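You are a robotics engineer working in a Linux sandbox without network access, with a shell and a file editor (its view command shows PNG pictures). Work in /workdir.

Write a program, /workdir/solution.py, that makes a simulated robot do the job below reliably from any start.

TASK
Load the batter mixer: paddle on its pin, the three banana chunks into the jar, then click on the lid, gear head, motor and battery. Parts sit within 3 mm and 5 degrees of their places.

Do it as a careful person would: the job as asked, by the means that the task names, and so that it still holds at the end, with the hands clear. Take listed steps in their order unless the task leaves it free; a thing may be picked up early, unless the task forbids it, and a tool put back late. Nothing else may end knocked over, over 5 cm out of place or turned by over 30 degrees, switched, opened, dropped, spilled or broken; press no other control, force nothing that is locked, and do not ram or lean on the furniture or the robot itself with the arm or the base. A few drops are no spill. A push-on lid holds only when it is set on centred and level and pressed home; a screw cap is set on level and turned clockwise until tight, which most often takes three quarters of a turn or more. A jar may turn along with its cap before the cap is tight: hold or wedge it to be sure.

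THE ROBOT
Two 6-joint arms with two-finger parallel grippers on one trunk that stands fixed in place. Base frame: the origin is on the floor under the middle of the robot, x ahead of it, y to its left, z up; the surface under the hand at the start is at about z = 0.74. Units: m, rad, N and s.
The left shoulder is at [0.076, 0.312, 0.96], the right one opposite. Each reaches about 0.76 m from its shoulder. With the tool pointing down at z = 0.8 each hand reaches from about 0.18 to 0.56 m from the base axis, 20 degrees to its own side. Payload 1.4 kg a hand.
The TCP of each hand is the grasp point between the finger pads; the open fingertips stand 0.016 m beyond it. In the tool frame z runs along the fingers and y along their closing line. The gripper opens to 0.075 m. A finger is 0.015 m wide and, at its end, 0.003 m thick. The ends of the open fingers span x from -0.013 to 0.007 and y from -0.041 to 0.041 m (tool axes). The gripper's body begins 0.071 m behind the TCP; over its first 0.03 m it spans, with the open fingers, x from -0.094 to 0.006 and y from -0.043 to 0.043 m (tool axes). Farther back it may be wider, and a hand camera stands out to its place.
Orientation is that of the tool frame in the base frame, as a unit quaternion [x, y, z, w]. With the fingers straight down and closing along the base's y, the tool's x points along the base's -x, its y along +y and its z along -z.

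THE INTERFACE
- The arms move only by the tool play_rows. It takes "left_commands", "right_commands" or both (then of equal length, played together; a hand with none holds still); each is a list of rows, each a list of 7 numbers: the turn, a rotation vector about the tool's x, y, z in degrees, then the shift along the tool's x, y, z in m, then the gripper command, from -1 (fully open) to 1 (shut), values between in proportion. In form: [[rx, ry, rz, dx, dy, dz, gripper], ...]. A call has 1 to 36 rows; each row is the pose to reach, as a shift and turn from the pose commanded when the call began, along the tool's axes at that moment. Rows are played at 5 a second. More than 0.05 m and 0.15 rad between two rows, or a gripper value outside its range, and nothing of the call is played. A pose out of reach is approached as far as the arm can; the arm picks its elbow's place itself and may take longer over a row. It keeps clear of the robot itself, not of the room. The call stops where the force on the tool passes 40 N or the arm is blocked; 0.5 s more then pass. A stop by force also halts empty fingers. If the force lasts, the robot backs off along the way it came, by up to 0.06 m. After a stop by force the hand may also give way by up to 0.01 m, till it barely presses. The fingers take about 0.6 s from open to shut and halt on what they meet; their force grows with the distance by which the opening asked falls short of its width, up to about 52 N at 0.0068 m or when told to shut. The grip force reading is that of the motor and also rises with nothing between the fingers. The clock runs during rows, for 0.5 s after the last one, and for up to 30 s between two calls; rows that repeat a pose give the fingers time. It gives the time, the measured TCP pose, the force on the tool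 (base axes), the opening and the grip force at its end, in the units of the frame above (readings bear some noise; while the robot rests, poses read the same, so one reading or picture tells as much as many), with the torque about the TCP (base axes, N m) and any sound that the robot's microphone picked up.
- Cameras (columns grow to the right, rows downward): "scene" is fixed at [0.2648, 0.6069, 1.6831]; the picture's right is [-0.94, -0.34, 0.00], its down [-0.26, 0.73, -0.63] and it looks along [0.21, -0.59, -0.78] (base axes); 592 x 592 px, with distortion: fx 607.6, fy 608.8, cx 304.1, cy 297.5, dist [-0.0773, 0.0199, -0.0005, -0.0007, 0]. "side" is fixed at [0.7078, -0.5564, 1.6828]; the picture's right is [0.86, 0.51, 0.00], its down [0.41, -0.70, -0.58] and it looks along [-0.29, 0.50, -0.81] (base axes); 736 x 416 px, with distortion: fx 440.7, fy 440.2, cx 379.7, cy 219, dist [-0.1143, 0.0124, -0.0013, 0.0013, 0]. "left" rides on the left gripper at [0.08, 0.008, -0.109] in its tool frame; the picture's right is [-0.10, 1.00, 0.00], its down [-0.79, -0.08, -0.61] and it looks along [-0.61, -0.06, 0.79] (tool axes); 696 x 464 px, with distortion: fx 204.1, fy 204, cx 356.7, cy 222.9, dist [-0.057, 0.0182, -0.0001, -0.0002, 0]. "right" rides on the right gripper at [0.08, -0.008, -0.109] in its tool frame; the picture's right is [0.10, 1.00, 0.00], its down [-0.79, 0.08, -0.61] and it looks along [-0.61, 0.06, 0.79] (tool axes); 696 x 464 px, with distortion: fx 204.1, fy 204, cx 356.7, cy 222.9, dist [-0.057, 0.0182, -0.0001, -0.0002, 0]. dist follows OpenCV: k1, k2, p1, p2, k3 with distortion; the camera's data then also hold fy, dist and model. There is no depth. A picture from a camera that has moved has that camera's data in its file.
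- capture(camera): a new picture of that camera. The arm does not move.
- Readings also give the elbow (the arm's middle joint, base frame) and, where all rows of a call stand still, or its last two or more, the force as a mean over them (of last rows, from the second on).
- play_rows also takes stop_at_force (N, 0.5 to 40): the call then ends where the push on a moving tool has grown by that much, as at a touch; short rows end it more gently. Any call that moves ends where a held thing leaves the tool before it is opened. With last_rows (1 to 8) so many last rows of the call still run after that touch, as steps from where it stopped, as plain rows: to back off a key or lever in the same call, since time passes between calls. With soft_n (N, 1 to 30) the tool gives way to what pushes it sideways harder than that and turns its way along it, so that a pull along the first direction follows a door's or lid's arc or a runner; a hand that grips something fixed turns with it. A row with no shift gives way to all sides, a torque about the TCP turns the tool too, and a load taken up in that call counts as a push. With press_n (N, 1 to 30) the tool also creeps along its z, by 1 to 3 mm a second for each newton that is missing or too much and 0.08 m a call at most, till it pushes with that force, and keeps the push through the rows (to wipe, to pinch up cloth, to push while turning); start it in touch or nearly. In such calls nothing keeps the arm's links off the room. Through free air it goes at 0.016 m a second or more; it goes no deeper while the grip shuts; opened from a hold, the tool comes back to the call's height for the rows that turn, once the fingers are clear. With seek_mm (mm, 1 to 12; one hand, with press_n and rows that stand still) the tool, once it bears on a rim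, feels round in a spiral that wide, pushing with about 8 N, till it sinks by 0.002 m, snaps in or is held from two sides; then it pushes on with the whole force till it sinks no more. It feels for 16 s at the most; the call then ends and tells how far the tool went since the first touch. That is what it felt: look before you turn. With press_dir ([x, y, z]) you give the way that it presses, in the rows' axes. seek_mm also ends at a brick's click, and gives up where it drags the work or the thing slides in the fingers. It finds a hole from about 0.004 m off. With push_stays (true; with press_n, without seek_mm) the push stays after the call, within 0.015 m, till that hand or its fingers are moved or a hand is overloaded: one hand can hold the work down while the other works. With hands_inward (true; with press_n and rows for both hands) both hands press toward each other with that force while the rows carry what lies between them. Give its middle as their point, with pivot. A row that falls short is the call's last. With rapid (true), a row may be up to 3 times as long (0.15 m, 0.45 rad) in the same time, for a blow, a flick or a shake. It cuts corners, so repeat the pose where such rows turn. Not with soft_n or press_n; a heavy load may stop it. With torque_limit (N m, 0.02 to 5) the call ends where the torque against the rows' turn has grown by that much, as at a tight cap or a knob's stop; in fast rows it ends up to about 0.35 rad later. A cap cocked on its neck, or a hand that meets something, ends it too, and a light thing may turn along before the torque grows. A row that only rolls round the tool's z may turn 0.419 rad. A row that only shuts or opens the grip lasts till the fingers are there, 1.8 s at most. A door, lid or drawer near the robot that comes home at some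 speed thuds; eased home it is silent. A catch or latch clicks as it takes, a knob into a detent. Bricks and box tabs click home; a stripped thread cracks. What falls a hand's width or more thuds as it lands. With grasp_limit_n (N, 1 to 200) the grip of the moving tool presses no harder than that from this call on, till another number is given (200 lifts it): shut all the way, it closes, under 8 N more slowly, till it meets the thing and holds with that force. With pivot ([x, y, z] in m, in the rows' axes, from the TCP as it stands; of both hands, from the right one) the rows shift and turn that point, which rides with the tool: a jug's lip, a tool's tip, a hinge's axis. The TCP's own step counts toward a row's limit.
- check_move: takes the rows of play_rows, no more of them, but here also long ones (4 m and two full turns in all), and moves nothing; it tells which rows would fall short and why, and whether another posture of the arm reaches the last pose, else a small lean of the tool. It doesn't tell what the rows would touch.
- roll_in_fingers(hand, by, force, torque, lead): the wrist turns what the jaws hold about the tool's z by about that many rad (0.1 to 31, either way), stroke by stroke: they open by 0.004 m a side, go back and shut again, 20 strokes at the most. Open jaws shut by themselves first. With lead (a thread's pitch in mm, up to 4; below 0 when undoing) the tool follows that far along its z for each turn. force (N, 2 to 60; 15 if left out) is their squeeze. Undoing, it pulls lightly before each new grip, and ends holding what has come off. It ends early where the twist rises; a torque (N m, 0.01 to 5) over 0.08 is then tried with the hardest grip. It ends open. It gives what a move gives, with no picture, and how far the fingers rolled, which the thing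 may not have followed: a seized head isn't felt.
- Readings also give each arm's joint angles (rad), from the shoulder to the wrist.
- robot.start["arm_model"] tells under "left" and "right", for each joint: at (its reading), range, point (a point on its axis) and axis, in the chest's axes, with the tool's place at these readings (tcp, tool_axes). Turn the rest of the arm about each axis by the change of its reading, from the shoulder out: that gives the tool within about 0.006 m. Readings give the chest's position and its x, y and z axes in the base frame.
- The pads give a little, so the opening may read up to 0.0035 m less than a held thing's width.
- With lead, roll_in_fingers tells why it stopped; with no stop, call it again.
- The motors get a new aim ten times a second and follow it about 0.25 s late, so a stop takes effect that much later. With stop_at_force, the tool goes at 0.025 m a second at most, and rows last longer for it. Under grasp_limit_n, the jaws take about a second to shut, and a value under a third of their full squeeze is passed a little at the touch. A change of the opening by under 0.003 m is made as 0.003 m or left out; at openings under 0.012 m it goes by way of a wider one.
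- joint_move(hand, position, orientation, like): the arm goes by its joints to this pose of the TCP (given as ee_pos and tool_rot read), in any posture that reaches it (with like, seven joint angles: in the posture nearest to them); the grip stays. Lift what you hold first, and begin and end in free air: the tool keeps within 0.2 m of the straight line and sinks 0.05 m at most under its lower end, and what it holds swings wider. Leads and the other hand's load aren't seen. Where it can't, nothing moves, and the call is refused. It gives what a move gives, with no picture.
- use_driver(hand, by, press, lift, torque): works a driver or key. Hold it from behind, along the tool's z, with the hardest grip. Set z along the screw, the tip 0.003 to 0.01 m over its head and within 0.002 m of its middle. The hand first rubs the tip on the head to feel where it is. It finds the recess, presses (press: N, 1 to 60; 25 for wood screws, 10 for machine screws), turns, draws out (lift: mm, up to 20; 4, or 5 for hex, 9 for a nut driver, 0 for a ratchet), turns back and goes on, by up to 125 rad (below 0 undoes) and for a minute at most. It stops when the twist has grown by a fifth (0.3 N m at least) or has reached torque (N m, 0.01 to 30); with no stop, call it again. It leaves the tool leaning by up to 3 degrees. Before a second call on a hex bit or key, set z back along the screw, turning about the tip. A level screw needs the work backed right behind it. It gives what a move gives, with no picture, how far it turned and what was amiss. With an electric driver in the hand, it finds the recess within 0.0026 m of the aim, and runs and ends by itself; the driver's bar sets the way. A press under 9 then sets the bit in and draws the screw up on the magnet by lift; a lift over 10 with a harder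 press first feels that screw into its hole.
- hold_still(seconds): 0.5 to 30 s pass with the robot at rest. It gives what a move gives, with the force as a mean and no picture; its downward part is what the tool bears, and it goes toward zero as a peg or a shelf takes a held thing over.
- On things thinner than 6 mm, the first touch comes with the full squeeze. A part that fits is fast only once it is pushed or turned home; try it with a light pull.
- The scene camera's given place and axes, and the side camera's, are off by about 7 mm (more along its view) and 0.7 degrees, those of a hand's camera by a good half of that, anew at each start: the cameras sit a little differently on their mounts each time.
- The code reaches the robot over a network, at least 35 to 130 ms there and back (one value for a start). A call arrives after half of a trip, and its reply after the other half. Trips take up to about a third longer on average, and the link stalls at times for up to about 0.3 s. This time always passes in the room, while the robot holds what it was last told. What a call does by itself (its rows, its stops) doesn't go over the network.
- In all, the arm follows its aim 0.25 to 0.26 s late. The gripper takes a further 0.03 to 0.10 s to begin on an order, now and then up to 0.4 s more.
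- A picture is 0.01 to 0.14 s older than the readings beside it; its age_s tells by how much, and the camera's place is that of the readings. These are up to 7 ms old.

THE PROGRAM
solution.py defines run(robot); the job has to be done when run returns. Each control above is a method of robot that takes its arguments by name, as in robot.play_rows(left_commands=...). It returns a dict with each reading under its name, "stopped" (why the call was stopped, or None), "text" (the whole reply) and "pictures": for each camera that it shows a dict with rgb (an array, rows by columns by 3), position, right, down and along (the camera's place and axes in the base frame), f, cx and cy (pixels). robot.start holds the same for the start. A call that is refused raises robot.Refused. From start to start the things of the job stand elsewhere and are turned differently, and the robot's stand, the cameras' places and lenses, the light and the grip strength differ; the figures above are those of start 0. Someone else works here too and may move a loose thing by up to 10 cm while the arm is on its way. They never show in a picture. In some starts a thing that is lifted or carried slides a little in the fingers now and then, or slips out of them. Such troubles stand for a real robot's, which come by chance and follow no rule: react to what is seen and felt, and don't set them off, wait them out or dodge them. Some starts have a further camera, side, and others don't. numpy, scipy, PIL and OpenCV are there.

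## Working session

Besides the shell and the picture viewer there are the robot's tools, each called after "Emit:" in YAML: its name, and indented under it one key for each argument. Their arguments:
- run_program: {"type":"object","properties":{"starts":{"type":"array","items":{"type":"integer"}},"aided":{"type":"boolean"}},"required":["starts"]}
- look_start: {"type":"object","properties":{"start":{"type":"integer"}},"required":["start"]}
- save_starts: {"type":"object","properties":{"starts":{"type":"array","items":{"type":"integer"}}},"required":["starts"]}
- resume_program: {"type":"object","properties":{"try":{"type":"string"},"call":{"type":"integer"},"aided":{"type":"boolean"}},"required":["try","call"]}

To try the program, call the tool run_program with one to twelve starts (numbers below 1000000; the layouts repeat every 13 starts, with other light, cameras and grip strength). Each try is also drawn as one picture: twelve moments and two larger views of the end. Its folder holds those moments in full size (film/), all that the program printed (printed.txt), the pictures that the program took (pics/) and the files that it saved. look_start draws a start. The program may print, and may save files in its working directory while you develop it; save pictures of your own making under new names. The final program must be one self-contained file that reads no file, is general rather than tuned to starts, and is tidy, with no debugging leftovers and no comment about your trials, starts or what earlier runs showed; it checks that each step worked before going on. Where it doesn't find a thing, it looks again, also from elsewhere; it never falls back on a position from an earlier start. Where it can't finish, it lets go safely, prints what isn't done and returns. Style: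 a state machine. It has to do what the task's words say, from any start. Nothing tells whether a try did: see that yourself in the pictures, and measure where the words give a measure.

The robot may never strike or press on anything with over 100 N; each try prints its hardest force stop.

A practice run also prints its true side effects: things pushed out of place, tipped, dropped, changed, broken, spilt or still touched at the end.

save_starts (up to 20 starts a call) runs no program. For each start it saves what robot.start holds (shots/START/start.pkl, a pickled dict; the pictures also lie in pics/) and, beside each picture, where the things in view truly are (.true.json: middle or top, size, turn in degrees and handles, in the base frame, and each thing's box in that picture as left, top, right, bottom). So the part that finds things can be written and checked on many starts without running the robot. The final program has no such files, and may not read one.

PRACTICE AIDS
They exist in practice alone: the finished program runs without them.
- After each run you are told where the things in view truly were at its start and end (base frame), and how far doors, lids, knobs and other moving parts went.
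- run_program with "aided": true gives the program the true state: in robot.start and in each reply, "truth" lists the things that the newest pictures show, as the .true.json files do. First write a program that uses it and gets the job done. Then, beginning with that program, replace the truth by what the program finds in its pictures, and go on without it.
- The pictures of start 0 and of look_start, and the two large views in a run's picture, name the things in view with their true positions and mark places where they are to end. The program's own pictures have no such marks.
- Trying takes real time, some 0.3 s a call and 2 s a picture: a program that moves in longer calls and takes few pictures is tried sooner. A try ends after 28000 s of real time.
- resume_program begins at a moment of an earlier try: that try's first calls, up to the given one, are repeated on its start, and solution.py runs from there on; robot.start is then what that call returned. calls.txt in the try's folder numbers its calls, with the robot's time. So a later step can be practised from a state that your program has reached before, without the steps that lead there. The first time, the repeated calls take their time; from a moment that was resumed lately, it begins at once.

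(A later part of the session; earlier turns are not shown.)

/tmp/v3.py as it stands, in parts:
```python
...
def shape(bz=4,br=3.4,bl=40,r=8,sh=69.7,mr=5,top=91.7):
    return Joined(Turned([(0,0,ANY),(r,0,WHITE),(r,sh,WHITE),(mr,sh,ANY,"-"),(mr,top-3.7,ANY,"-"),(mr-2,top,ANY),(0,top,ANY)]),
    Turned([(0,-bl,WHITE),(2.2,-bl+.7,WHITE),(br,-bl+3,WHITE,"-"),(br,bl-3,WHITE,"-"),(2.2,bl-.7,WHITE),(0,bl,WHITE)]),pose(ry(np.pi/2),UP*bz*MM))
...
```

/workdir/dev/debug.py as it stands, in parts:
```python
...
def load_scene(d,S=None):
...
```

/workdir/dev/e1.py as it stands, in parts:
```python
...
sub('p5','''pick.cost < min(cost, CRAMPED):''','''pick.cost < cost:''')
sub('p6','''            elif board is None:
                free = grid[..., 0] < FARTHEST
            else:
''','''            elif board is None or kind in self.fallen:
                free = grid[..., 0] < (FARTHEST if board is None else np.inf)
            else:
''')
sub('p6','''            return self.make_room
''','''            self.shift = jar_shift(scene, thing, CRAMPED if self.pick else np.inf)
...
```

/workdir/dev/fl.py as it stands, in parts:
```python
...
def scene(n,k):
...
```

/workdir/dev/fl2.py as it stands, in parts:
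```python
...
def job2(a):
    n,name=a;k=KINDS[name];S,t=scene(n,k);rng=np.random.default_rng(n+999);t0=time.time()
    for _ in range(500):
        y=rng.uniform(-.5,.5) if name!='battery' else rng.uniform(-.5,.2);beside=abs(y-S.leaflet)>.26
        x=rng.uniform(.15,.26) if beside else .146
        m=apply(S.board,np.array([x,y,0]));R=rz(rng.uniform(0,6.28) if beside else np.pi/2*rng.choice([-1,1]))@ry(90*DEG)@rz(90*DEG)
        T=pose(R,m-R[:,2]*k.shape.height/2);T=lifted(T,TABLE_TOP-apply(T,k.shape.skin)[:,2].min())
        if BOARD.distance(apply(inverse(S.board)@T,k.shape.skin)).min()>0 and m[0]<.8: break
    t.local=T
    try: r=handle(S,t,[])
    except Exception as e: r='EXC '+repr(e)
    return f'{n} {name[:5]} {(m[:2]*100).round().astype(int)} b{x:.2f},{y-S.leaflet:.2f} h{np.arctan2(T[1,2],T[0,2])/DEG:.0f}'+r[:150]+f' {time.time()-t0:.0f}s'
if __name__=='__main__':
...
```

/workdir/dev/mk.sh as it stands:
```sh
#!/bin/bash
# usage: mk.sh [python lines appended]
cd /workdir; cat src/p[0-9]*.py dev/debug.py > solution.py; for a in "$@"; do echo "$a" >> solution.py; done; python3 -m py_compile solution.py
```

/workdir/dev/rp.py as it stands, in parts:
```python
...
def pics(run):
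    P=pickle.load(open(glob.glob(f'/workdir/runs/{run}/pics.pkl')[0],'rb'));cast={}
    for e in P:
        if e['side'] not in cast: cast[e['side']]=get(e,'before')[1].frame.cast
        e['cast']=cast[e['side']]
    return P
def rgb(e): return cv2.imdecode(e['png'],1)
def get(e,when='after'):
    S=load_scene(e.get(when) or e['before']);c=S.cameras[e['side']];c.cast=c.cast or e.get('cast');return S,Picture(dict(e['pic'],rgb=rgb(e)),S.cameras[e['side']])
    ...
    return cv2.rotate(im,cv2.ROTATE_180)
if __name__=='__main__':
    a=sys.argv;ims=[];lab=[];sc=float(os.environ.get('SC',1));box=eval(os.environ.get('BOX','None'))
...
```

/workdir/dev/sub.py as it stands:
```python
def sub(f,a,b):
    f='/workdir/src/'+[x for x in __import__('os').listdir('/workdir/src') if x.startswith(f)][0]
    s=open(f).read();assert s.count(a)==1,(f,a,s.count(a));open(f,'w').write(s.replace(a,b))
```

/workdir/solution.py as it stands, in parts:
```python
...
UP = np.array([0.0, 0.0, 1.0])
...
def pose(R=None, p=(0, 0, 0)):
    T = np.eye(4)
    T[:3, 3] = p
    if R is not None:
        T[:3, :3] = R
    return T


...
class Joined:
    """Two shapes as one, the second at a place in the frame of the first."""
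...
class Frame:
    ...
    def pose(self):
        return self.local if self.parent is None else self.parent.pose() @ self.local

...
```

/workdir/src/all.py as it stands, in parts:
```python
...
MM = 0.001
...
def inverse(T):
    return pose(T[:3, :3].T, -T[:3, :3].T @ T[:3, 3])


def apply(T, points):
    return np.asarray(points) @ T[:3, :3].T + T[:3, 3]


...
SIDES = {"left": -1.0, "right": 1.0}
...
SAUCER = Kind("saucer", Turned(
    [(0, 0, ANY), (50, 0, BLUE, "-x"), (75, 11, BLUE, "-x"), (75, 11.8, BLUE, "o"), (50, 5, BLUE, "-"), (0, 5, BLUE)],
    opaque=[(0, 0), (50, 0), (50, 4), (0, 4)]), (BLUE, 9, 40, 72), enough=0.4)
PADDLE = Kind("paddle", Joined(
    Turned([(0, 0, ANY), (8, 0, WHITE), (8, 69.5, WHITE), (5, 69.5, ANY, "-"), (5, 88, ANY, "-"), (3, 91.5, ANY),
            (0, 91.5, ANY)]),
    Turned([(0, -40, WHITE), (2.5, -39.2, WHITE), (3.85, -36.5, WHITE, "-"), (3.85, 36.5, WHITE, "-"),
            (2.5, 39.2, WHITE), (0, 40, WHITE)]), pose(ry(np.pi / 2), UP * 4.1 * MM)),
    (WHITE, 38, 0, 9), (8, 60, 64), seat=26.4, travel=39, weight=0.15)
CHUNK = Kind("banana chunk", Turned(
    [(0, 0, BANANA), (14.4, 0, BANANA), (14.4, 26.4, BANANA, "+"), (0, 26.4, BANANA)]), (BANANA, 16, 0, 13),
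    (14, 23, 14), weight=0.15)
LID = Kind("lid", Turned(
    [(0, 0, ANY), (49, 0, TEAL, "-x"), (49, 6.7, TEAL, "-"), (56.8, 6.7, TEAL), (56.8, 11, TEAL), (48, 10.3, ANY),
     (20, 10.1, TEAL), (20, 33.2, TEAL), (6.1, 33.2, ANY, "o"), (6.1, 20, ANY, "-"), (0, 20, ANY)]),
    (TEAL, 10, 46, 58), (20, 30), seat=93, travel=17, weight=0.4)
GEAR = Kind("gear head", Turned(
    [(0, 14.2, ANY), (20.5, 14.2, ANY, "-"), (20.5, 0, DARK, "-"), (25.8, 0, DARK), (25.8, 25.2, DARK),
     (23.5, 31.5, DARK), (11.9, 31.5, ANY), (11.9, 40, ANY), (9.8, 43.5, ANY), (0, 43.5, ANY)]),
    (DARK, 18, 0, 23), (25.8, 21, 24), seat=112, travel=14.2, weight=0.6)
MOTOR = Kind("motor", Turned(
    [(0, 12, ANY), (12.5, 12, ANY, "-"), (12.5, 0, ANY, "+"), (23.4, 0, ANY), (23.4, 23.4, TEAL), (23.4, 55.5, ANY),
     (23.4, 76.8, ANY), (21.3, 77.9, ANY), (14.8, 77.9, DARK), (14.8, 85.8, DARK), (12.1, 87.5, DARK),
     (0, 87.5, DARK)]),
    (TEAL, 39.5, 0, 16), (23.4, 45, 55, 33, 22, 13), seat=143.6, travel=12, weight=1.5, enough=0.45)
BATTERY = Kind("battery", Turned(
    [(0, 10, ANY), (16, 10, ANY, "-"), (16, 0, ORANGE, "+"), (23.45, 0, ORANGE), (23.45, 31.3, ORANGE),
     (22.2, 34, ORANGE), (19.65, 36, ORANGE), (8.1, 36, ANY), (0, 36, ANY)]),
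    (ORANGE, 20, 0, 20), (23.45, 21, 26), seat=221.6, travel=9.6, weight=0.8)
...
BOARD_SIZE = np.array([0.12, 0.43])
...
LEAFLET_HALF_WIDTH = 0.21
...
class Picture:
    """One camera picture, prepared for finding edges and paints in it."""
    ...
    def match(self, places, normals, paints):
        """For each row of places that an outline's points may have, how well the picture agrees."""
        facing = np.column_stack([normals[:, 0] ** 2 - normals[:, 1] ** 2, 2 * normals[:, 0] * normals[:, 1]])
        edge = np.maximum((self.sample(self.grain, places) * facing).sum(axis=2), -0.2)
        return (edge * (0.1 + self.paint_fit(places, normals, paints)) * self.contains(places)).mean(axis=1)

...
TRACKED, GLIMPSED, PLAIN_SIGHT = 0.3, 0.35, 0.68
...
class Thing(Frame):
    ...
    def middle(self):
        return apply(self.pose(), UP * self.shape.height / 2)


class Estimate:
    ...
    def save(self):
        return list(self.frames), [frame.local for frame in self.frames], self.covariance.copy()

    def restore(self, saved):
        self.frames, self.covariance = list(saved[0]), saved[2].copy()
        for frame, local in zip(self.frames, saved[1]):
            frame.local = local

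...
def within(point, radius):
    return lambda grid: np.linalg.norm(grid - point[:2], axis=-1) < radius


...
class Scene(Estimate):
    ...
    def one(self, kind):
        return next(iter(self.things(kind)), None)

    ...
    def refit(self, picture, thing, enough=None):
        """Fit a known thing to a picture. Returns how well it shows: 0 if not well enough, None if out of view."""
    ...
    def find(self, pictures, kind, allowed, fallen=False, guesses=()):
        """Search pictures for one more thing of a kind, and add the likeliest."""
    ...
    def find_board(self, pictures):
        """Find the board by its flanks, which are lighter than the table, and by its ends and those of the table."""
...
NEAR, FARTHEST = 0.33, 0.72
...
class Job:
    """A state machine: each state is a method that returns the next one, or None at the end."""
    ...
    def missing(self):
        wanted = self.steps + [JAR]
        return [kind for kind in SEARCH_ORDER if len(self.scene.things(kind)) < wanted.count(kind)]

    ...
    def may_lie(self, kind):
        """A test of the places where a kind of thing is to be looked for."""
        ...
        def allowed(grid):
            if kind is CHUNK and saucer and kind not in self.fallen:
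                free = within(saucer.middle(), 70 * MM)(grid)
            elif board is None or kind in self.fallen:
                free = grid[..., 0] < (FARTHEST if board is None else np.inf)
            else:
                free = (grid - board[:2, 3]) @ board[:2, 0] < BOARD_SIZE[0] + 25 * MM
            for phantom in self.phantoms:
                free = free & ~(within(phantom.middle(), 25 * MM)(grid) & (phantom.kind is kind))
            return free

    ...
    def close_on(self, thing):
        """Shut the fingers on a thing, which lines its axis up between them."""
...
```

```bash
cd /workdir/dev; cat > e3.py <<'E'
from sub import sub
sub('p6','''            if kind is CHUNK and saucer and kind not in self.fallen:
                free = within(saucer.middle(), 70 * MM)(grid)
            elif board is None or kind in self.fallen:
                free = grid[..., 0] < (FARTHEST if board is None else np.inf)
            else:
''','''            if board is None:
                free = grid[..., 0] < FARTHEST
            elif kind in self.fallen:
                free = np.full(grid.shape[:-1], True)
            elif kind is CHUNK and saucer:
                free = within(saucer.middle(), 70 * MM)(grid)
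            else:
''')
E
PYTHONPATH=. python3 e3.py
cat > ph.py <<'E'
from rp import *
from multiprocessing import Pool
def job(f):
    run=f.split('/')[3];P=pics(run);a,b=P[-2:]
    if a['state']!='finish' or b['state']!='finish': return run+' -'
    S=load_scene(b.get('after') or b['before']);ps={}
    for e in (a,b):
        S.cameras[e['side']].cast=e['cast'];ps[e['side']]=Picture(dict(e['pic'],rgb=rgb(e)),S.cameras[e['side']])
    pp=[ps[s] for s in SIDES];S.find_board(pp);txt=f'{run} L{int(run.split("start")[1])%13} leaf {S.leaflet:.3f}'
    J=Job.__new__(Job);J.scene=S;J.fallen={PADDLE,CHUNK,LID,GEAR,MOTOR,BATTERY};J.phantoms=[];t0=time.time()
    for k in (PADDLE,CHUNK,LID,GEAR,MOTOR,BATTERY):
        sv=S.save();t=S.find(pp,k,J.may_lie(k),True)
        if t: txt+=f' {k.name} {t.best_fit:.2f} {np.round(apply(inverse(S.board),t.middle()),2)}'
        S.restore(sv)
    return txt+f' {time.time()-t0:.0f}s'
if __name__=='__main__':
    cv2.setNumThreads(1)
    with Pool(2) as p:
        for o in p.imap(job,sorted(glob.glob('/workdir/runs/'+sys.argv[1]+'/pics.pkl'))): print(o,flush=True)
E
OMP_NUM_THREADS=1 timeout 570 python3 ph.py '04[24]_*'
```

```text
042_start403 L0 leaf 0.034 banana chunk 0.52 [0.1 0.1 0. ] lid 0.56 [ 0.2 -0.   0. ] gear head 0.59 [ 0.3 -0.2  0. ] motor 0.51 [ 0.1 -0.1  0. ] 13s
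042_start404 L1 leaf 0.062 paddle 0.53 [ 0.2 -0.2  0. ] banana chunk 0.58 [0.2 0.1 0. ] lid 0.60 [ 0.2 -0.1  0. ] gear head 0.52 [ 0.2 -0.   0. ] motor 0.47 [ 0.2 -0.1  0. ] 14s
042_start405 L2 leaf 0.042 paddle 0.51 [0.1 0.  0. ] banana chunk 0.53 [ 0.2 -0.1  0. ] gear head 0.59 [0.2 0.1 0. ] motor 0.55 [ 0.2 -0.1  0. ] 14s
042_start406 L3 leaf -0.006 paddle 0.52 [ 0.2  0.2 -0. ] banana chunk 0.76 [0.2 0.1 0. ] motor 0.48 [ 0.1 -0.1  0. ] 14s
042_start407 L4 leaf 0.020 banana chunk 0.52 [ 0.1 -0.1  0. ] lid 0.57 [ 0.2 -0.   0. ] motor 0.48 [ 0.2 -0.1  0. ] 14s
042_start408 L5 leaf 0.002 paddle 0.52 [ 0.2  0.2 -0. ] banana chunk 0.60 [ 0.1 -0.   0. ] lid 0.55 [ 0.2 -0.1  0. ] motor 0.53 [ 0.2 -0.1  0. ] 16s
042_start409 L6 leaf 0.022 paddle 0.62 [ 0.1  0.2 -0. ] banana chunk 0.59 [0.2 0.2 0. ] motor 0.53 [ 0.1 -0.1  0. ] 14s
042_start410 L7 leaf 0.004 paddle 0.57 [-0.2  0.3 -0. ] banana chunk 0.74 [0.2 0.1 0. ] lid 0.54 [ 0.2 -0.1  0. ] motor 0.49 [ 0.2 -0.1  0. ] 14s
042_start411 L8 leaf 0.024 paddle 0.65 [ 0.2 -0.1 -0. ] banana chunk 0.57 [ 0.1 -0.1  0. ] lid 0.59 [ 0.2 -0.   0. ] motor 0.47 [ 0.1 -0.1  0. ] 14s
042_start412 L9 leaf 0.100 paddle 0.54 [ 0.2  0.1 -0. ] banana chunk 0.52 [ 0.2 -0.   0. ] motor 0.48 [ 0.2 -0.   0. ] 14s
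042_start413 L10 leaf 0.030 paddle 0.53 [ 0.2 -0.1 -0. ] banana chunk 0.56 [0.1 0.4 0. ] motor 0.46 [ 0.1 -0.1  0. ] 14s
042_start415 L12 leaf 0.040 paddle 0.52 [ 0.2 -0.   0. ] motor 0.52 [ 0.2 -0.1  0. ] 14s
044_start5228 L2 leaf 0.032 paddle 0.56 [-0.1  0.4  0.1] motor 0.51 [0.2 0.2 0. ] 14s
044_start5284 L6 leaf 0.016 paddle 0.61 [0.1 0.  0. ] banana chunk 0.58 [0.1 0.3 0. ] motor 0.49 [ 0.1 -0.1  0. ] 14s
044_start5326 L9 leaf 0.106 paddle 0.59 [ 0.2 -0.1 -0. ] banana chunk 0.60 [0.2 0.2 0. ] lid 0.62 [ 0.2 -0.   0. ] motor 0.55 [ 0.1 -0.   0. ] battery 0.64 [-0.1  0.3  0. ] 15s
044_start5340 L10 leaf 0.032 paddle 0.57 [ 0.1 -0.1  0.1] banana chunk 0.65 [0.1 0.1 0. ] motor 0.45 [ 0.2 -0.1  0. ] 14s
```

```bash
cd /workdir/dev; cat > e4.py <<'E'
from sub import sub
sub('p6','''            if board is None:
                free = grid[..., 0] < FARTHEST
            elif kind in self.fallen:
                free = np.full(grid.shape[:-1], True)
            elif kind is CHUNK and saucer:
                free = within(saucer.middle(), 70 * MM)(grid)
            else:
                free = (grid - board[:2, 3]) @ board[:2, 0] < BOARD_SIZE[0] + 25 * MM
''','''            if kind is CHUNK and saucer and kind not in self.fallen:
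                free = within(saucer.middle(), 70 * MM)(grid)
            elif board is None:
                free = grid[..., 0] < FARTHEST
            else:
                across, along = np.moveaxis((grid - board[:2, 3]) @ board[:2, :2], -1, 0)
                beside_leaflet = abs(along - self.scene.leaflet) > LEAFLET_HALF_WIDTH + 30 * MM
                free = (across < BOARD_SIZE[0] + 25 * MM) | (beside_leaflet & (kind in self.fallen))
''')
E
PYTHONPATH=. python3 e4.py; sed -i 's/np.round(apply(inverse(S.board),t.middle()),2)/(apply(inverse(S.board),t.middle())[:2]*100).round().astype(int)/' ph.py
OMP_NUM_THREADS=1 timeout 570 python3 ph.py '04[24]_*'
```

```text
042_start403 L0 leaf 0.034 banana chunk 0.52 [10  5] gear head 0.59 [ 26 -25] 12s
042_start404 L1 leaf 0.062 paddle 0.71 [12  5] banana chunk 0.52 [14 -9] 12s
042_start405 L2 leaf 0.042 paddle 0.51 [13  2] banana chunk 0.62 [14 16] 13s
042_start406 L3 leaf -0.006 banana chunk 0.65 [14  6] 13s
042_start407 L4 leaf 0.020 banana chunk 0.52 [ 10 -11] motor 0.51 [11  3] 13s
042_start408 L5 leaf 0.002 paddle 0.56 [ 6 -1] banana chunk 0.60 [14 -2] 15s
042_start409 L6 leaf 0.022 motor 0.45 [ 13 -10] 14s
042_start410 L7 leaf 0.004 paddle 0.57 [-17  32] banana chunk 0.51 [13  0] 13s
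042_start411 L8 leaf 0.024 paddle 0.55 [14 24] banana chunk 0.57 [11 -5] 14s
042_start412 L9 leaf 0.100 paddle 0.55 [ 6 13] banana chunk 0.54 [-14 -24] 13s
042_start413 L10 leaf 0.030 banana chunk 0.69 [13  7] motor 0.47 [-4  0] 14s
042_start415 L12 leaf 0.040 paddle 0.53 [10 -3] banana chunk 0.56 [-13 -38] 13s
044_start5228 L2 leaf 0.032 paddle 0.56 [-7 38] 13s
044_start5284 L6 leaf 0.016 paddle 0.61 [5 0] banana chunk 0.58 [ 7 28] motor 0.47 [ 14 -10] 13s
044_start5326 L9 leaf 0.106 banana chunk 0.56 [13  5] motor 0.56 [14  3] battery 0.64 [-15  35] 14s
044_start5340 L10 leaf 0.032 banana chunk 0.65 [10  8] 13s
```

```bash
cd /workdir/runs; python3 - <<'E'
import glob,re,numpy as np
out={}
for f in sorted(glob.glob('0[34][0-9]_*/log.txt')):
    if f<'036': continue
    st=''
    for l in open(f):
        if l.startswith('=='): st=l.split()[1];cur=l.split()[2]
        m=re.match(r'\s+find (.*?) (\d\.\d\d) ?(e\[(.*?)\])?',l)
        if m and st in('recover','choose') and m[1].startswith(cur):
            e=np.linalg.norm([float(x) for x in m[4].split()]) if m[4] else -1
            out.setdefault(m[1],[]).append(f"{m[2]}/{e:.0f}({f[:3]}:{f.split('start')[1].split('/')[0]})")
for k in out: print(k,*sorted(out[k]))
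E
```

```text
motor 0.83/5(037:201) 0.92/5(038:262)
gear head 0.81/20(038:267) 0.87/7(037:206)
paddle 0.50/210(041:300) 0.51/134(041:300) 0.51/198(041:300) 0.52/268(041:300) 0.53/43(041:300) 0.53/71(041:301) 0.55/255(041:301) 0.55/270(041:300) 0.56/173(041:301) 0.56/198(041:300) 0.56/212(041:300) 0.56/6(041:301) 0.58/8(041:301) 0.59/3(038:263) 0.61/207(041:301) 0.71/11(038:260) 0.72/11(038:260) 0.72/16(041:260) 0.73/11(038:260) 0.73/12(038:260) 0.74/11(038:260) 0.74/11(038:260) 0.74/12(038:260) 0.76/11(038:260) 0.77/8(038:271) 0.84/6(041:311) 0.89/10(041:305)
banana chunk 0.51/19(041:305) 0.52/407(041:305) 0.57/211(041:305) 0.61/8(038:261) 0.72/21(038:267) 0.79/11(038:270) 0.79/17(041:305) 0.79/4(038:264) 0.83/1(044:5228) 0.84/12(038:270)
battery 0.54/1872(038:270) 0.54/966(038:270) 0.55/968(038:270) 0.57/1882(038:270) 0.58/1473(038:270) 0.59/1469(038:270) 0.76/18(038:261) 0.86/19(038:266) 0.94/11(041:311) 0.95/21(038:279)
lid 0.77/4(042:406) 0.78/1(038:269) 0.78/2(038:262) 0.78/4(038:264)
```

```bash
cd /workdir/dev; cat > e5.py <<'E'
from sub import sub
sub('p6','''        """Look in pictures for what is missing of some kinds."""
        for kind in kinds:
            while kind in self.missing() or (kind is SAUCER and CHUNK in self.missing() and not self.scene.one(SAUCER)):
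                thing = self.scene.find(pictures, kind, self.may_lie(kind), kind in self.fallen)
                if thing is None:
                    break
                for picture in pictures:
                    self.scene.refit(picture, thing)
''','''        """Look in pictures for what is missing. What has fallen has to show plainly, till a search has been in vain."""
        scene = self.scene
        for kind in kinds:
            while kind in self.missing() or (kind is SAUCER and CHUNK in self.missing() and not scene.one(SAUCER)):
                saved = scene.save()
                thing = scene.find(pictures, kind, self.may_lie(kind), kind in self.fallen)
                if thing is None:
                    break
                for picture in pictures:
                    scene.refit(picture, thing)
                if kind in self.fallen and thing.best_fit < PLAIN_SIGHT and not self.searched_in_vain:
                    scene.restore(saved)
                    break
''')
sub('p6','''        self.jar_shifted = False
''','''        self.jar_shifted = self.searched_in_vain = False
''')
sub('p6','''            self.phantoms = []
            raise''','''            self.phantoms, self.searched_in_vain = [], True
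            raise''')
sub('p6','''        self.close_on(thing)
        arm.weight = kind.weight
''','''        self.close_on(thing)
        arm.weight, self.searched_in_vain = kind.weight, False
''')
E
PYTHONPATH=. python3 e5.py; sed -i 's/J.phantoms=\[\];/J.phantoms=[];J.searched_in_vain=False;/' sv.py; cat ../src/p4_motion.py; ls ../runs/043_start5228; grep -n "" ../runs/043_start5228/printed.txt
```

```text
# ---------------------------------------------------------------- moving the soft arms

STIFFNESS = np.array([80, 80, 80, 10, 10, 10.0])
FLEX = 0.0007
LEAST_SQUEEZE, GENTLE_SQUEEZE, JAW_STEP = 0.35, 1.1, 3 * MM
STEP_SHIFT, STEP_TURN, MOST_ROWS = 0.04, 0.13, 36


class Setback(Exception):
    """A step did not go as it should have."""


def read_joints(reply, side):
    """Joint readings, refined with the more finely given position of the tool."""
    q = np.array(reply[side + "_joint angles"], float)[[0, 1, 3, 4, 5, 6]]
    place = forward(side, q)[:3, 3]
    J = jacobian(side, q, place)[:3]
    return q + J.T @ np.linalg.solve(J @ J.T + 0.04 * np.eye(3), np.array(reply[side + "_ee_pos"]) - place)


def steps_between(side, a, b):
    """How many rows the way from one set of joint angles to another takes."""
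    change = inverse(forward(side, a)) @ forward(side, b)
    return max(np.linalg.norm(change[:3, 3]) / STEP_SHIFT, np.linalg.norm(turn_vector(change[:3, :3])) / STEP_TURN,
               abs(b - a).max() / STEP_TURN)


class Body:
    """The robot with its two arms, and the scene that its readings and pictures keep up to date."""

    def __init__(self, robot):
        self.robot = robot
        self.scene = Scene({side: read_joints(robot.start, side) for side in SIDES})
        self.arms = {side: Arm(self, side) for side in SIDES}
        self.clicks = 0

    def call(self, control, **arguments):
        try:
            reply = getattr(self.robot, control)(**arguments)
        except self.robot.Refused as refusal:
            self.forget_aims()
            raise Setback(f"{control} was refused: {refusal}")
        for side in SIDES:
            self.scene.move(side, read_joints(reply, side), reply[side + "_grip_width"])
            self.arms[side].squeeze = reply[side + "_grip_force"]
        self.clicks += bool(re.search("heard:.*(snap|click)", reply["text"]))
        return reply

    def forget_aims(self):
        """After any stop, both arms are commanded to stay wherever they were then."""
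        for arm in self.arms.values():
            arm.aim = None

    def picture(self, side):
        return Picture(self.robot.capture(camera=side)["pictures"][side], self.scene.cameras[side])


class Arm:
    """One arm. Goals are true joint angles; aims lead them by what friction and load take away."""

    def __init__(self, body, side):
        self.body, self.side, self.tool = body, side, body.scene.tools[side]
        self.aim, self.grip, self.weight, self.squeeze = None, -1.0, 0.0, 0.0
        self.friction = np.array([[0.4, 1.05, 0.9, 0.8, 0.5, 0.5], [0.4, 1.45, 1.0, 0.8, 0.5, 0.5]]) * DEG

    @property
    def joints(self):
        return self.tool.true_joints()

    @property
    def width(self):
        return self.body.scene.widths[self.side]

    def pose(self):
        return self.tool.pose()

    def hold_here(self):
        """Make the commanded pose known by commanding the one that is read."""
        aim = self.tool.joints.copy()
        T = forward(self.side, aim)
        self.body.call("joint_move", hand=self.side, position=T[:3, 3].tolist(),
                       orientation=Rotation.from_matrix(T[:3, :3]).as_quat().tolist())
        self.aim = aim

    def grips(self):
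        """Whether the fingers feel something between them; a light grip may need more than one reading."""
        for _ in range(2):
            if self.squeeze <= LEAST_SQUEEZE:
                self.body.call("hold_still", seconds=0.5)
        return self.squeeze > LEAST_SQUEEZE and self.width > 5 * MM

    def play(self, aims):
        if self.aim is None:
            self.hold_here()
        rows = [self.aim]
        for aim in np.clip(aims, JOINT_LOW + 0.01, JOINT_HIGH - 0.01):
            rows += list(np.linspace(rows[-1], aim, int(steps_between(self.side, rows[-1], aim)) + 2)[1:])
        for first in range(1, len(rows), MOST_ROWS):
            batch, start = rows[first:first + MOST_ROWS], inverse(forward(self.side, self.aim))
            changes = [start @ forward(self.side, aim) for aim in batch]
            commands = [[*(turn_vector(T[:3, :3]) / DEG).tolist(), *T[:3, 3].tolist(), self.grip] for T in changes]
            reply = self.body.call("play_rows", **{self.side + "_commands": commands})
            stopped, self.aim = reply["stopped"] or ("out of reach" in reply["text"] and "fell short"), batch[-1]
            if stopped:
                self.body.forget_aims()
                if "left the tool" not in stopped or (self.weight and not self.grips()):
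                    raise Setback(f"the {self.side} arm {stopped}")
                return self.play(rows[first + int(re.search(r"row (\d+)", stopped)[1]):] or rows[-1:])

    def set_opening(self, width):
        if self.aim is None:
            self.hold_here()
        self.grip = float(np.clip(1 - 2 * width / OPENING, -1, 1))
        self.play([self.aim])

    def pinch(self, width):
        """Close on a soft thing, a millimetre tighter each time, till the fingers just feel it.

        Jaws that end short add a whole further step, so each touch asks a little less than their shortest one.
        """
        for _ in range(6):
            self.set_opening(width + JAW_STEP + 4 * MM)
            self.set_opening(width + JAW_STEP)
            self.set_opening(self.width - JAW_STEP + 0.4 * MM)
            first = self.squeeze
            self.play([self.aim])
            if (first + self.squeeze) / 2 > GENTLE_SQUEEZE:
                break
            width = self.width - 1.1 * MM

    def bend(self, q, force, point=None):
        """How far the aims have to lead for the tool to exert a force."""
        point = forward(self.side, q)[:3, 3] if point is None else point
        return jacobian(self.side, q, point)[:3].T @ force / STIFFNESS

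    def lead(self, direction):
        """How far the aims have to lead for the joints to move one way or the other."""
        return np.where(direction > 0, self.friction[0], self.friction[1]) * direction

    def idle_lead(self):
        """The lead that is farthest from moving the joints either way."""
        return (self.friction[0] - self.friction[1]) / 2

    def follow(self, path, pace=0.8):
        """Go through joint waypoints, easing in and out."""
        path = np.array([self.joints, *path])
        marks = np.cumsum([0] + [steps_between(self.side, a, b) + 1e-6 for a, b in zip(path[:-1], path[1:])])
        count = int(marks[-1] / pace) + 3
        speed = np.minimum(np.minimum(np.arange(count) + 1, count - np.arange(count)), 3)
        stations = np.cumsum(np.append(0, speed)) / speed.sum() * marks[-1]
        points = np.column_stack([np.interp(stations, marks, column) for column in path.T])
        direction, aims = np.zeros(6), []
        for before, q in zip(points[:-1], points[1:]):
            direction = np.clip(direction + (q - before) / (0.25 * DEG), -1, 1)
            aims.append(q - self.tool.local + 0.9 * self.lead(direction) + self.bend(q, UP * self.weight))
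        self.play(aims + aims[-1:])
        self.learn_friction(np.sign(direction) * (abs(path[-1] - path[-2]) > 2 * DEG))

    def settle(self, goal, point, tolerance):
        """Bring a point over its goal with the nimble wrist, moving as few of the sticky big joints as will do."""
        slant = 2 * DEG * tolerance / MM
        allowed = np.array([tolerance, tolerance, 1.2 * MM + tolerance, slant, slant, 4 * DEG])
        J = jacobian(self.side, goal, point) / allowed[:, None]
        stress, effects = np.array([4, 4, 1, 1, 1, 1]), np.linalg.norm(J, axis=0)

        def size(miss):
            return max(np.hypot(*miss[:2]), abs(miss[2]), np.hypot(*miss[3:5]), abs(miss[5]))

        if self.aim is None:
            self.hold_here()
        for _ in range(12):
            miss = J @ (goal - self.joints)
            if size(miss) < 1 or abs(self.lag()).max() > 3.2 * DEG:
                return
            for big in ([], [0], [2], [1], [0, 2], [0, 1], [0, 1, 2]):
                step, moving = np.zeros(6), big + [3, 4, 5]
                A = J[:, moving] * stress[:, None]
                step[moving] = np.linalg.solve(A.T @ A + np.diag(0.05 * effects[moving]) ** 2, A.T @ (miss * stress))
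                if size(miss - J @ step) < 0.8:
                    break
            step *= effects * abs(step) > 0.4
            if not step.any():
                return
            self.nudge(step)

    def nudge(self, step):
        """Move some joints a little while friction holds the others."""
        before, sign, size = self.tool.joints, np.sign(step), 0.7 * abs(step)
        rest = before + self.bend(self.joints, UP * self.weight)
        push = np.maximum((self.aim - rest) * sign + np.maximum(size, 0.12 * DEG), 0.85 * abs(self.lead(sign)) + size)
        aim = rest + np.where(sign != 0, sign * push, self.idle_lead())
        self.play([aim, aim])
        self.learn_friction(sign * ((self.tool.joints - before) * sign > 0.2 * DEG))

    def glide(self, goal, rows):
        """Move the joints that differ from a goal evenly to it, the wrist yielding; friction holds the others."""
        sign = np.sign(goal - self.joints) * (abs(goal - self.joints) > 0.1 * DEG)
        lead = np.where(sign != 0, self.lead(sign) * [1, 1, 1, 0.7, 0.7, 0.7], self.idle_lead())
        self.play([q - self.tool.local + lead + self.bend(q, UP * self.weight)
                   for q in np.linspace(self.joints, goal, rows)])

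    def lag(self):
        """How far the joints trail their aims, beyond what the load explains."""
        return self.aim - self.tool.joints - self.bend(self.joints, UP * self.weight)

    def learn_friction(self, direction):
        """Take up the lag of the joints that have just moved."""
        lag = self.lag() * direction
        for joint in np.flatnonzero(direction):
            row = int(direction[joint] < 0)
            self.friction[row, joint] += 0.35 * (np.clip(lag[joint], 0.1 * DEG, 2.6 * DEG) - self.friction[row, joint])

    def line(self, T):
        """Joint waypoints along the straight way to a tool pose."""
        path = straight(self.side, self.pose(), T)
        if path is None:
            raise Setback(f"the {self.side} arm cannot reach along its way")
        return path

    def go(self, T, point=None, tolerance=None, pace=0.3):
        """Take the tool straight to a pose, and settle there if a tolerance is given."""
        path = self.line(T)
        if tolerance is None or abs(path[-1] - self.joints).max() > 0.8 * DEG:
            self.follow(path, pace)
        if tolerance is not None:
            self.settle(path[-1], T[:3, 3] if point is None else point, tolerance)

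    def push(self, q, point, forces):
        """Bear down on what stops the tool at some joint angles with one force after another, by leading the aims."""
        self.play([q - self.tool.local + self.bend(q, UP * (self.weight - force), point) * (1 + FLEX * STIFFNESS)
                   + np.eye(6)[1] * self.friction[0, 1] * min(1, force / 2) for force in forces])


def sunk(side, q, point, shift):
    """Joint angles that raise or lower a point on the tool with the shoulder and the wrist's pitch alone."""
    q, goal, place = q.copy(), point + shift, apply(inverse(forward(side, q)), point)
    for _ in range(3):
        point = apply(forward(side, q), place)
        q[[1, 3]] += np.linalg.lstsq(jacobian(side, q, point)[:3, [1, 3]], goal - point, rcond=None)[0]
    return q


def straight(side, start, end):
    """Joint waypoints between two tool poses, or None if one is out of reach."""
    shift, swing = end[:3, 3] - start[:3, 3], turn_vector(end[:3, :3] @ start[:3, :3].T)
    shares = np.linspace(0, 1, int(np.linalg.norm(shift) / 0.012) + 2)[1:]
    tools = [pose(turn(swing * share) @ start[:3, :3], start[:3, 3] + shift * share) for share in shares]
    path = solve_joints(side, np.array(tools))
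    return path if ((path > JOINT_LOW) & (path < JOINT_HIGH)).all() else None
calls.txt
film
film.png
pics
printed.txt
solution.py
1:Setback: the right arm stopped in row 11 (right hand): the held thing left the tool; the commanded pose is now the measured one
2:Setback: the battery is not where it was
3:Setback: no battery in sight
4:Setback: the right arm stopped in row 12 (right hand): the held thing left the tool; the commanded pose is now the measured one
5:Setback: no battery in sight
6:Setback: no battery in sight
7:Setback: no battery in sight
8:Setback: no battery in sight
9:Setback: no battery in sight
10:Not done: battery
```

```bash
cd /workdir; tail -3 runs/043_start5228/calls.txt | cut -c1-200; cat > dev/cold.py <<'E'

_init=Job.__init__
def init(self,robot):
    _init(self,robot);self.steps=[BATTERY];self.fallen={BATTERY}
    for k in (PADDLE,LID,GEAR,MOTOR): self.scene.mixer=Joined(self.scene.mixer,k.shape.first if k is PADDLE else k.shape,pose(p=UP*k.seat))
Job.__init__=init
E
dev/mk.sh; cat dev/cold.py >> solution.py
```

```text
932 1538.3 s capture
933 1539.9 s play_rows
934 1542.9 s play_rows
```

Emit:
resume_program:
  try: "043_start5228"
  call: 934
  aided: true

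```text
start 5228: the program ran to its end; ended at 1685 s after 114 calls; force stops 0; side effects: none; picture: runs/045_start5228/film.png
truly, at the start (base frame, m): mixer jar middle [0.567, -0.097, 0.804], turned 83.0 degrees; mixing paddle middle [0.494, 0.166, 0.8], turned -14.0 degrees; banana chunk middle [0.491, 0.322, 0.772], turned -89.0 degrees; banana chunk middle [0.487, 0.263, 0.772], turned -39.0 degrees; banana chunk middle [0.541, 0.289, 0.772], turned 11.0 degrees; splash lid middle [0.591, -0.313, 0.771], turned -175.0 degrees; gear head middle [0.448, -0.267, 0.776], turned 14.0 degrees; motor unit middle [0.574, 0.101, 0.777], turned 130.0 degrees; battery pack middle [0.57, -0.439, 0.772], turned -109.0 degrees; mixer board middle [0.528, -0.033, 0.762], turned -89.0 degrees; banana saucer middle [0.507, 0.292, 0.76], turned -89.0 degrees
truly, at the end (base frame, m): mixer jar middle [0.568, -0.097, 0.804], turned 83.0 degrees; mixing paddle middle [0.568, -0.097, 0.827], turned -39.0 degrees; banana chunk middle [0.547, -0.079, 0.802], turned -127.0 degrees; banana chunk middle [0.567, -0.126, 0.794], turned -56.0 degrees; banana chunk middle [0.593, -0.114, 0.803], turned 34.0 degrees; splash lid middle [0.568, -0.097, 0.864], turned -155.0 degrees; gear head middle [0.568, -0.097, 0.888], turned 24.0 degrees; motor unit middle [0.568, -0.097, 0.942], turned -159.0 degrees; battery pack middle [0.568, -0.097, 0.994], turned -6.0 degrees; banana saucer middle [0.507, 0.292, 0.76], turned -89.0 degrees; mixer board middle [0.529, -0.033, 0.762], turned -89.0 degrees
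Setback: no way to take up the battery
Setback: no way to take up the battery
Setback: no way to take up the battery
Setback: no way to take up the battery
Setback: no way to take up the battery
The mixer is loaded and put together.
left to do 0 calls 114 real 318
```

```bash
cd /workdir; grep -v "^   #\|settle" runs/045_start5228/log.txt | cut -c1-170 | head -150
```

```text
== survey battery #0 t=0 real=0
  pic0 #5 left 
  pic1 #6 right 
     find jar 0.67 e[-4.2  1.9 65.5] tl0/0
     jar ok 0.73 e[-2.5 -0.1 65.6] tl0/0 
     jar ok 0.68 e[-2.5 -0.1 65.6] tl0/0 
     board [0.523, -0.034] 1.2 table 0.032 leaflet 0.036 [([0.529, -0.033, 0.762], -89.0)]
     find battery 0.67 e[-9.2  0.5 -0. ] tl0/0
== choose battery #6 t=1547 real=8
== approach battery #6 t=1547 real=8
     pick none
  !!  no way to take up the battery
== recover battery #6 t=1547 real=9
  pic2 #8 left 
  pic3 #9 right 
     jar ok 0.66 e[-3.7 -0.7 65.6] tl0/0 
     board [0.519, -0.036] 1.1 table 0.033 leaflet 0.034 [([0.529, -0.033, 0.762], -89.0)]
     find battery 0.66 e[-17.1   1.2   2.4] tl22/0
  pic4 #10 left 
     find battery None
  pic5 #11 right 
     jar ok 0.65 e[-3.7 -0.7 65.6] tl0/0 
     find battery 0.72 e[-11.2  -0.5   0. ] tl0/0
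== choose battery #11 t=1551 real=17
== approach battery #11 t=1551 real=17
     pick none
  !!  no way to take up the battery
== recover battery #11 t=1551 real=18
  pic6 #13 left 
  pic7 #14 right 
     jar ok 0.66 e[-4.6 -1.1 65.7] tl0/0 
     board [0.52, -0.036] 1.6 table 0.032 leaflet 0.036 [([0.529, -0.033, 0.762], -89.0)]
     find battery 0.73 e[-11.1  -0.9   0. ] tl0/0
== choose battery #14 t=1555 real=23
== approach battery #14 t=1555 real=23
     pick none
  !!  no way to take up the battery
== recover battery #14 t=1555 real=24
  pic8 #16 left 
  pic9 #17 right 
     jar ok 0.65 e[-5.3 -1.3 65.7] tl0/0 
     board [0.52, -0.036] 1.1 table 0.032 leaflet 0.036 [([0.529, -0.033, 0.762], -89.0)]
     find battery 0.67 e[-13.   -0.6   3.4] tl14/0
  pic10 #18 left 
     find battery None
  pic11 #19 right 
     jar ok 0.65 e[-5.2 -1.3 65.7] tl0/0 
     find battery 0.66 e[-11.7  -1.5   0. ] tl0/0
  pic12 #21 left 
     jar ok 0.66 e[-5.6 -1.3 65.8] tl0/0 
     find battery None
  pic13 #24 right 
     jar ok 0.66 e[-4.5 -0.7 65.7] tl0/0 
     find battery 0.75 e[-8.7 -0.  -0. ] tl0/0
== choose battery #24 t=1568 real=43
== approach battery #24 t=1568 real=43
     pick none
  !!  no way to take up the battery
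== recover battery #24 t=1568 real=43
  pic14 #27 left 
  pic15 #28 right 
     jar ok 0.68 e[-5.  -0.7 65.9] tl0/0 
     board [0.52, -0.032] 1.9 table 0.032 leaflet 0.030 [([0.529, -0.033, 0.762], -89.0)]
     find battery 0.65 e[-10.7  -0.8  -0. ] tl0/0
  pic16 #29 left 
     find battery None
  pic17 #30 right 
     jar ok 0.68 e[-5.  -0.7 65.9] tl0/0 
     find battery 0.66 e[-10.7  -1.1   0. ] tl0/0
  pic18 #32 left 
     jar ok 0.69 e[-5.  -0.6 65.9] tl0/0 
     find battery None
  pic19 #35 right 
     jar ok 0.67 e[-4.9 -0.5 65.9] tl0/0 
     find battery 0.80 e[-5.6 -0.6 -0.7] tl0/0
== choose battery #35 t=1583 real=65
== approach battery #35 t=1583 real=65
     pick none
  !!  no way to take up the battery
== recover battery #35 t=1583 real=65
  pic20 #38 left 
  pic21 #39 right 
     jar ok 0.66 e[-5.2 -0.2 65.9] tl0/0 
     board [0.52, -0.032] 1.1 table 0.034 leaflet 0.034 [([0.529, -0.033, 0.762], -89.0)]
     find battery 0.68 e[-17.3   1.    2.2] tl36/0
== choose battery #39 t=1588 real=74
== approach battery #39 t=1588 real=74
     pick right c3.2 th15 sk-0 h36 staged=True q[ -5.4  75.2  44.7   9.9  84.5 -24.2]
  pic22 #42 right 
     find battery 0.82 e[-2.   2.7  4.9] tl2/0
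== approach battery #42 t=1594 real=81
     pick right c3.1 th55 sk-0 h32 staged=False q[-6.  80.5 34.4 11.5 85.8 -4.2]
  pic23 #45 right 
     find battery 0.87 e[-2.   1.2  0.7] tl2/0
     pick right c9.8 th55 sk-0 h32 staged=False q[-5.4 81.2 34.  11.3 89.5 -1.3]
== approach battery #45 t=1599 real=87
     pick right c9.8 th55 sk-0 h32 staged=False q[-5.4 81.2 34.  11.3 89.5 -1.3]
  pic24 #48 right 
     find battery 0.85 e[-1.7  4.8  0.6] tl2/0
     pick right c9.7 th55 sk-0 h32 staged=False q[-4.9 81.3 33.8 11.5 90.5 -0.6]
== grasp battery #48 t=1603 real=94
  pic25 #56 right 
     battery ok 0.88 e[-4.1  5.   0.6] tl1/0 
  pic26 #58 right 
     battery ok 0.89 e[-4.7  5.7  0.6] tl1/0 
  pic27 #64 right 
     battery ok 0.85 e[-4.7  5.5  0.6] tl1/0 
  pic28 #67 right 
     hold q0.93 slid 1.9mm 1.1deg w44.6 
== carry battery #67 t=1626 real=125
== align battery #68 t=1633 real=141
  pic29 #69 right TRUE d[ 0. -3.] foot256 tilt1 jar[0.567, -0.097, 0.804]
  pic30 #70 left TRUE d[ 0. -3.] foot256 tilt1 jar[0.567, -0.097, 0.804]
     hold q0.90 slid 1.7mm 1.7deg w44.6 off [ 0.06 -1.6  32.17] tilt 0.7
     jar ok 0.63 e[-6.2 -0.8 65.9] tl0/0 
     jar ok 0.75 e[-6.3 -0.9 66. ] tl0/0 
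== aim battery #74 t=1641 real=169
  pic31 #84 right TRUE d[-3. -1.] foot240 tilt1 jar[0.567, -0.097, 0.804]
  pic32 #85 left TRUE d[-3. -1.] foot240 tilt1 jar[0.567, -0.097, 0.804]
     hold q0.88 slid 0.1mm 0.3deg w44.6 off [-0.31  0.02 17.09] tilt 0.9
     jar ok 0.67 e[-5.3 -0.5 66. ] tl0/0 
     jar ok 0.81 e[-5.2 -0.7 66. ] tl0/0 
     battery ok 0.90  off [-2.84 -0.75 18.25] tilt 0.5
  pic33 #91 right TRUE d[-1. -1.] foot236 tilt1 jar[0.567, -0.097, 0.804]
  pic34 #92 left TRUE d[-1. -1.] foot236 tilt1 jar[0.567, -0.097, 0.804]
     hold q0.86 slid 0.5mm 0.7deg w44.6 off [-0.05  0.51 14.12] tilt 1.5
     jar ok 0.74 e[-5.2 -0.4 66. ] tl0/0 
     jar ok 0.78 e[-4.7 -1.  66. ] tl0/0 
     battery ok 0.92  off [-0.44 -0.08 13.95] tilt 0.8
== insert battery #92 t=1658 real=231
  pic35 #98 right TRUE d[1. 0.] foot229 tilt1 jar[0.567, -0.097, 0.804]
  pic36 #99 left TRUE d[1. 0.] foot229 tilt1 jar[0.567, -0.097, 0.804]
     hold q0.87 slid 0.4mm 0.7deg w44.6 off [ 1.61 -0.31  6.33] tilt 0.7
     jar ok 0.68 e[-4.6 -1.5 66. ] tl0/0 
     jar ok 0.73 e[-4.4 -1.1 66. ] tl0/0 
     battery ok 0.94  off [0.75 0.03 7.42] tilt 0.3
== press battery #99 t=1664 real=260
== release battery #104 t=1674 real=300
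== inspect battery #106 t=1677 real=305
  pic37 #107 right TRUE d[0. 0.] foot222 tilt0 jar[0.568, -0.097, 0.804]
  pic38 #108 left TRUE d[0. 0.] foot222 tilt0 jar[0.568, -0.097, 0.804]
     jar ok 0.77 e[-5.2 -1.  66. ] tl0/0 
     jar ok 0.80 e[-5.2 -0.5 66. ] tl0/0 
     battery ok 0.91 e[-4.9 -0.5  0.3] tl0/0 
     battery ok 0.78 e[-4.1  0.3 -0.2] tl0/0 
  pic39 #111 left 
  pic40 #112 right 
     jar ok 0.66 e[-4.9  0.  79.2] tl0/0 
     board [0.52, -0.034] 2.3 table 0.032 leaflet 0.030 [([0.529, -0.033, 0.762], -89.0)]
== choose  #112 t=1684 real=316
```

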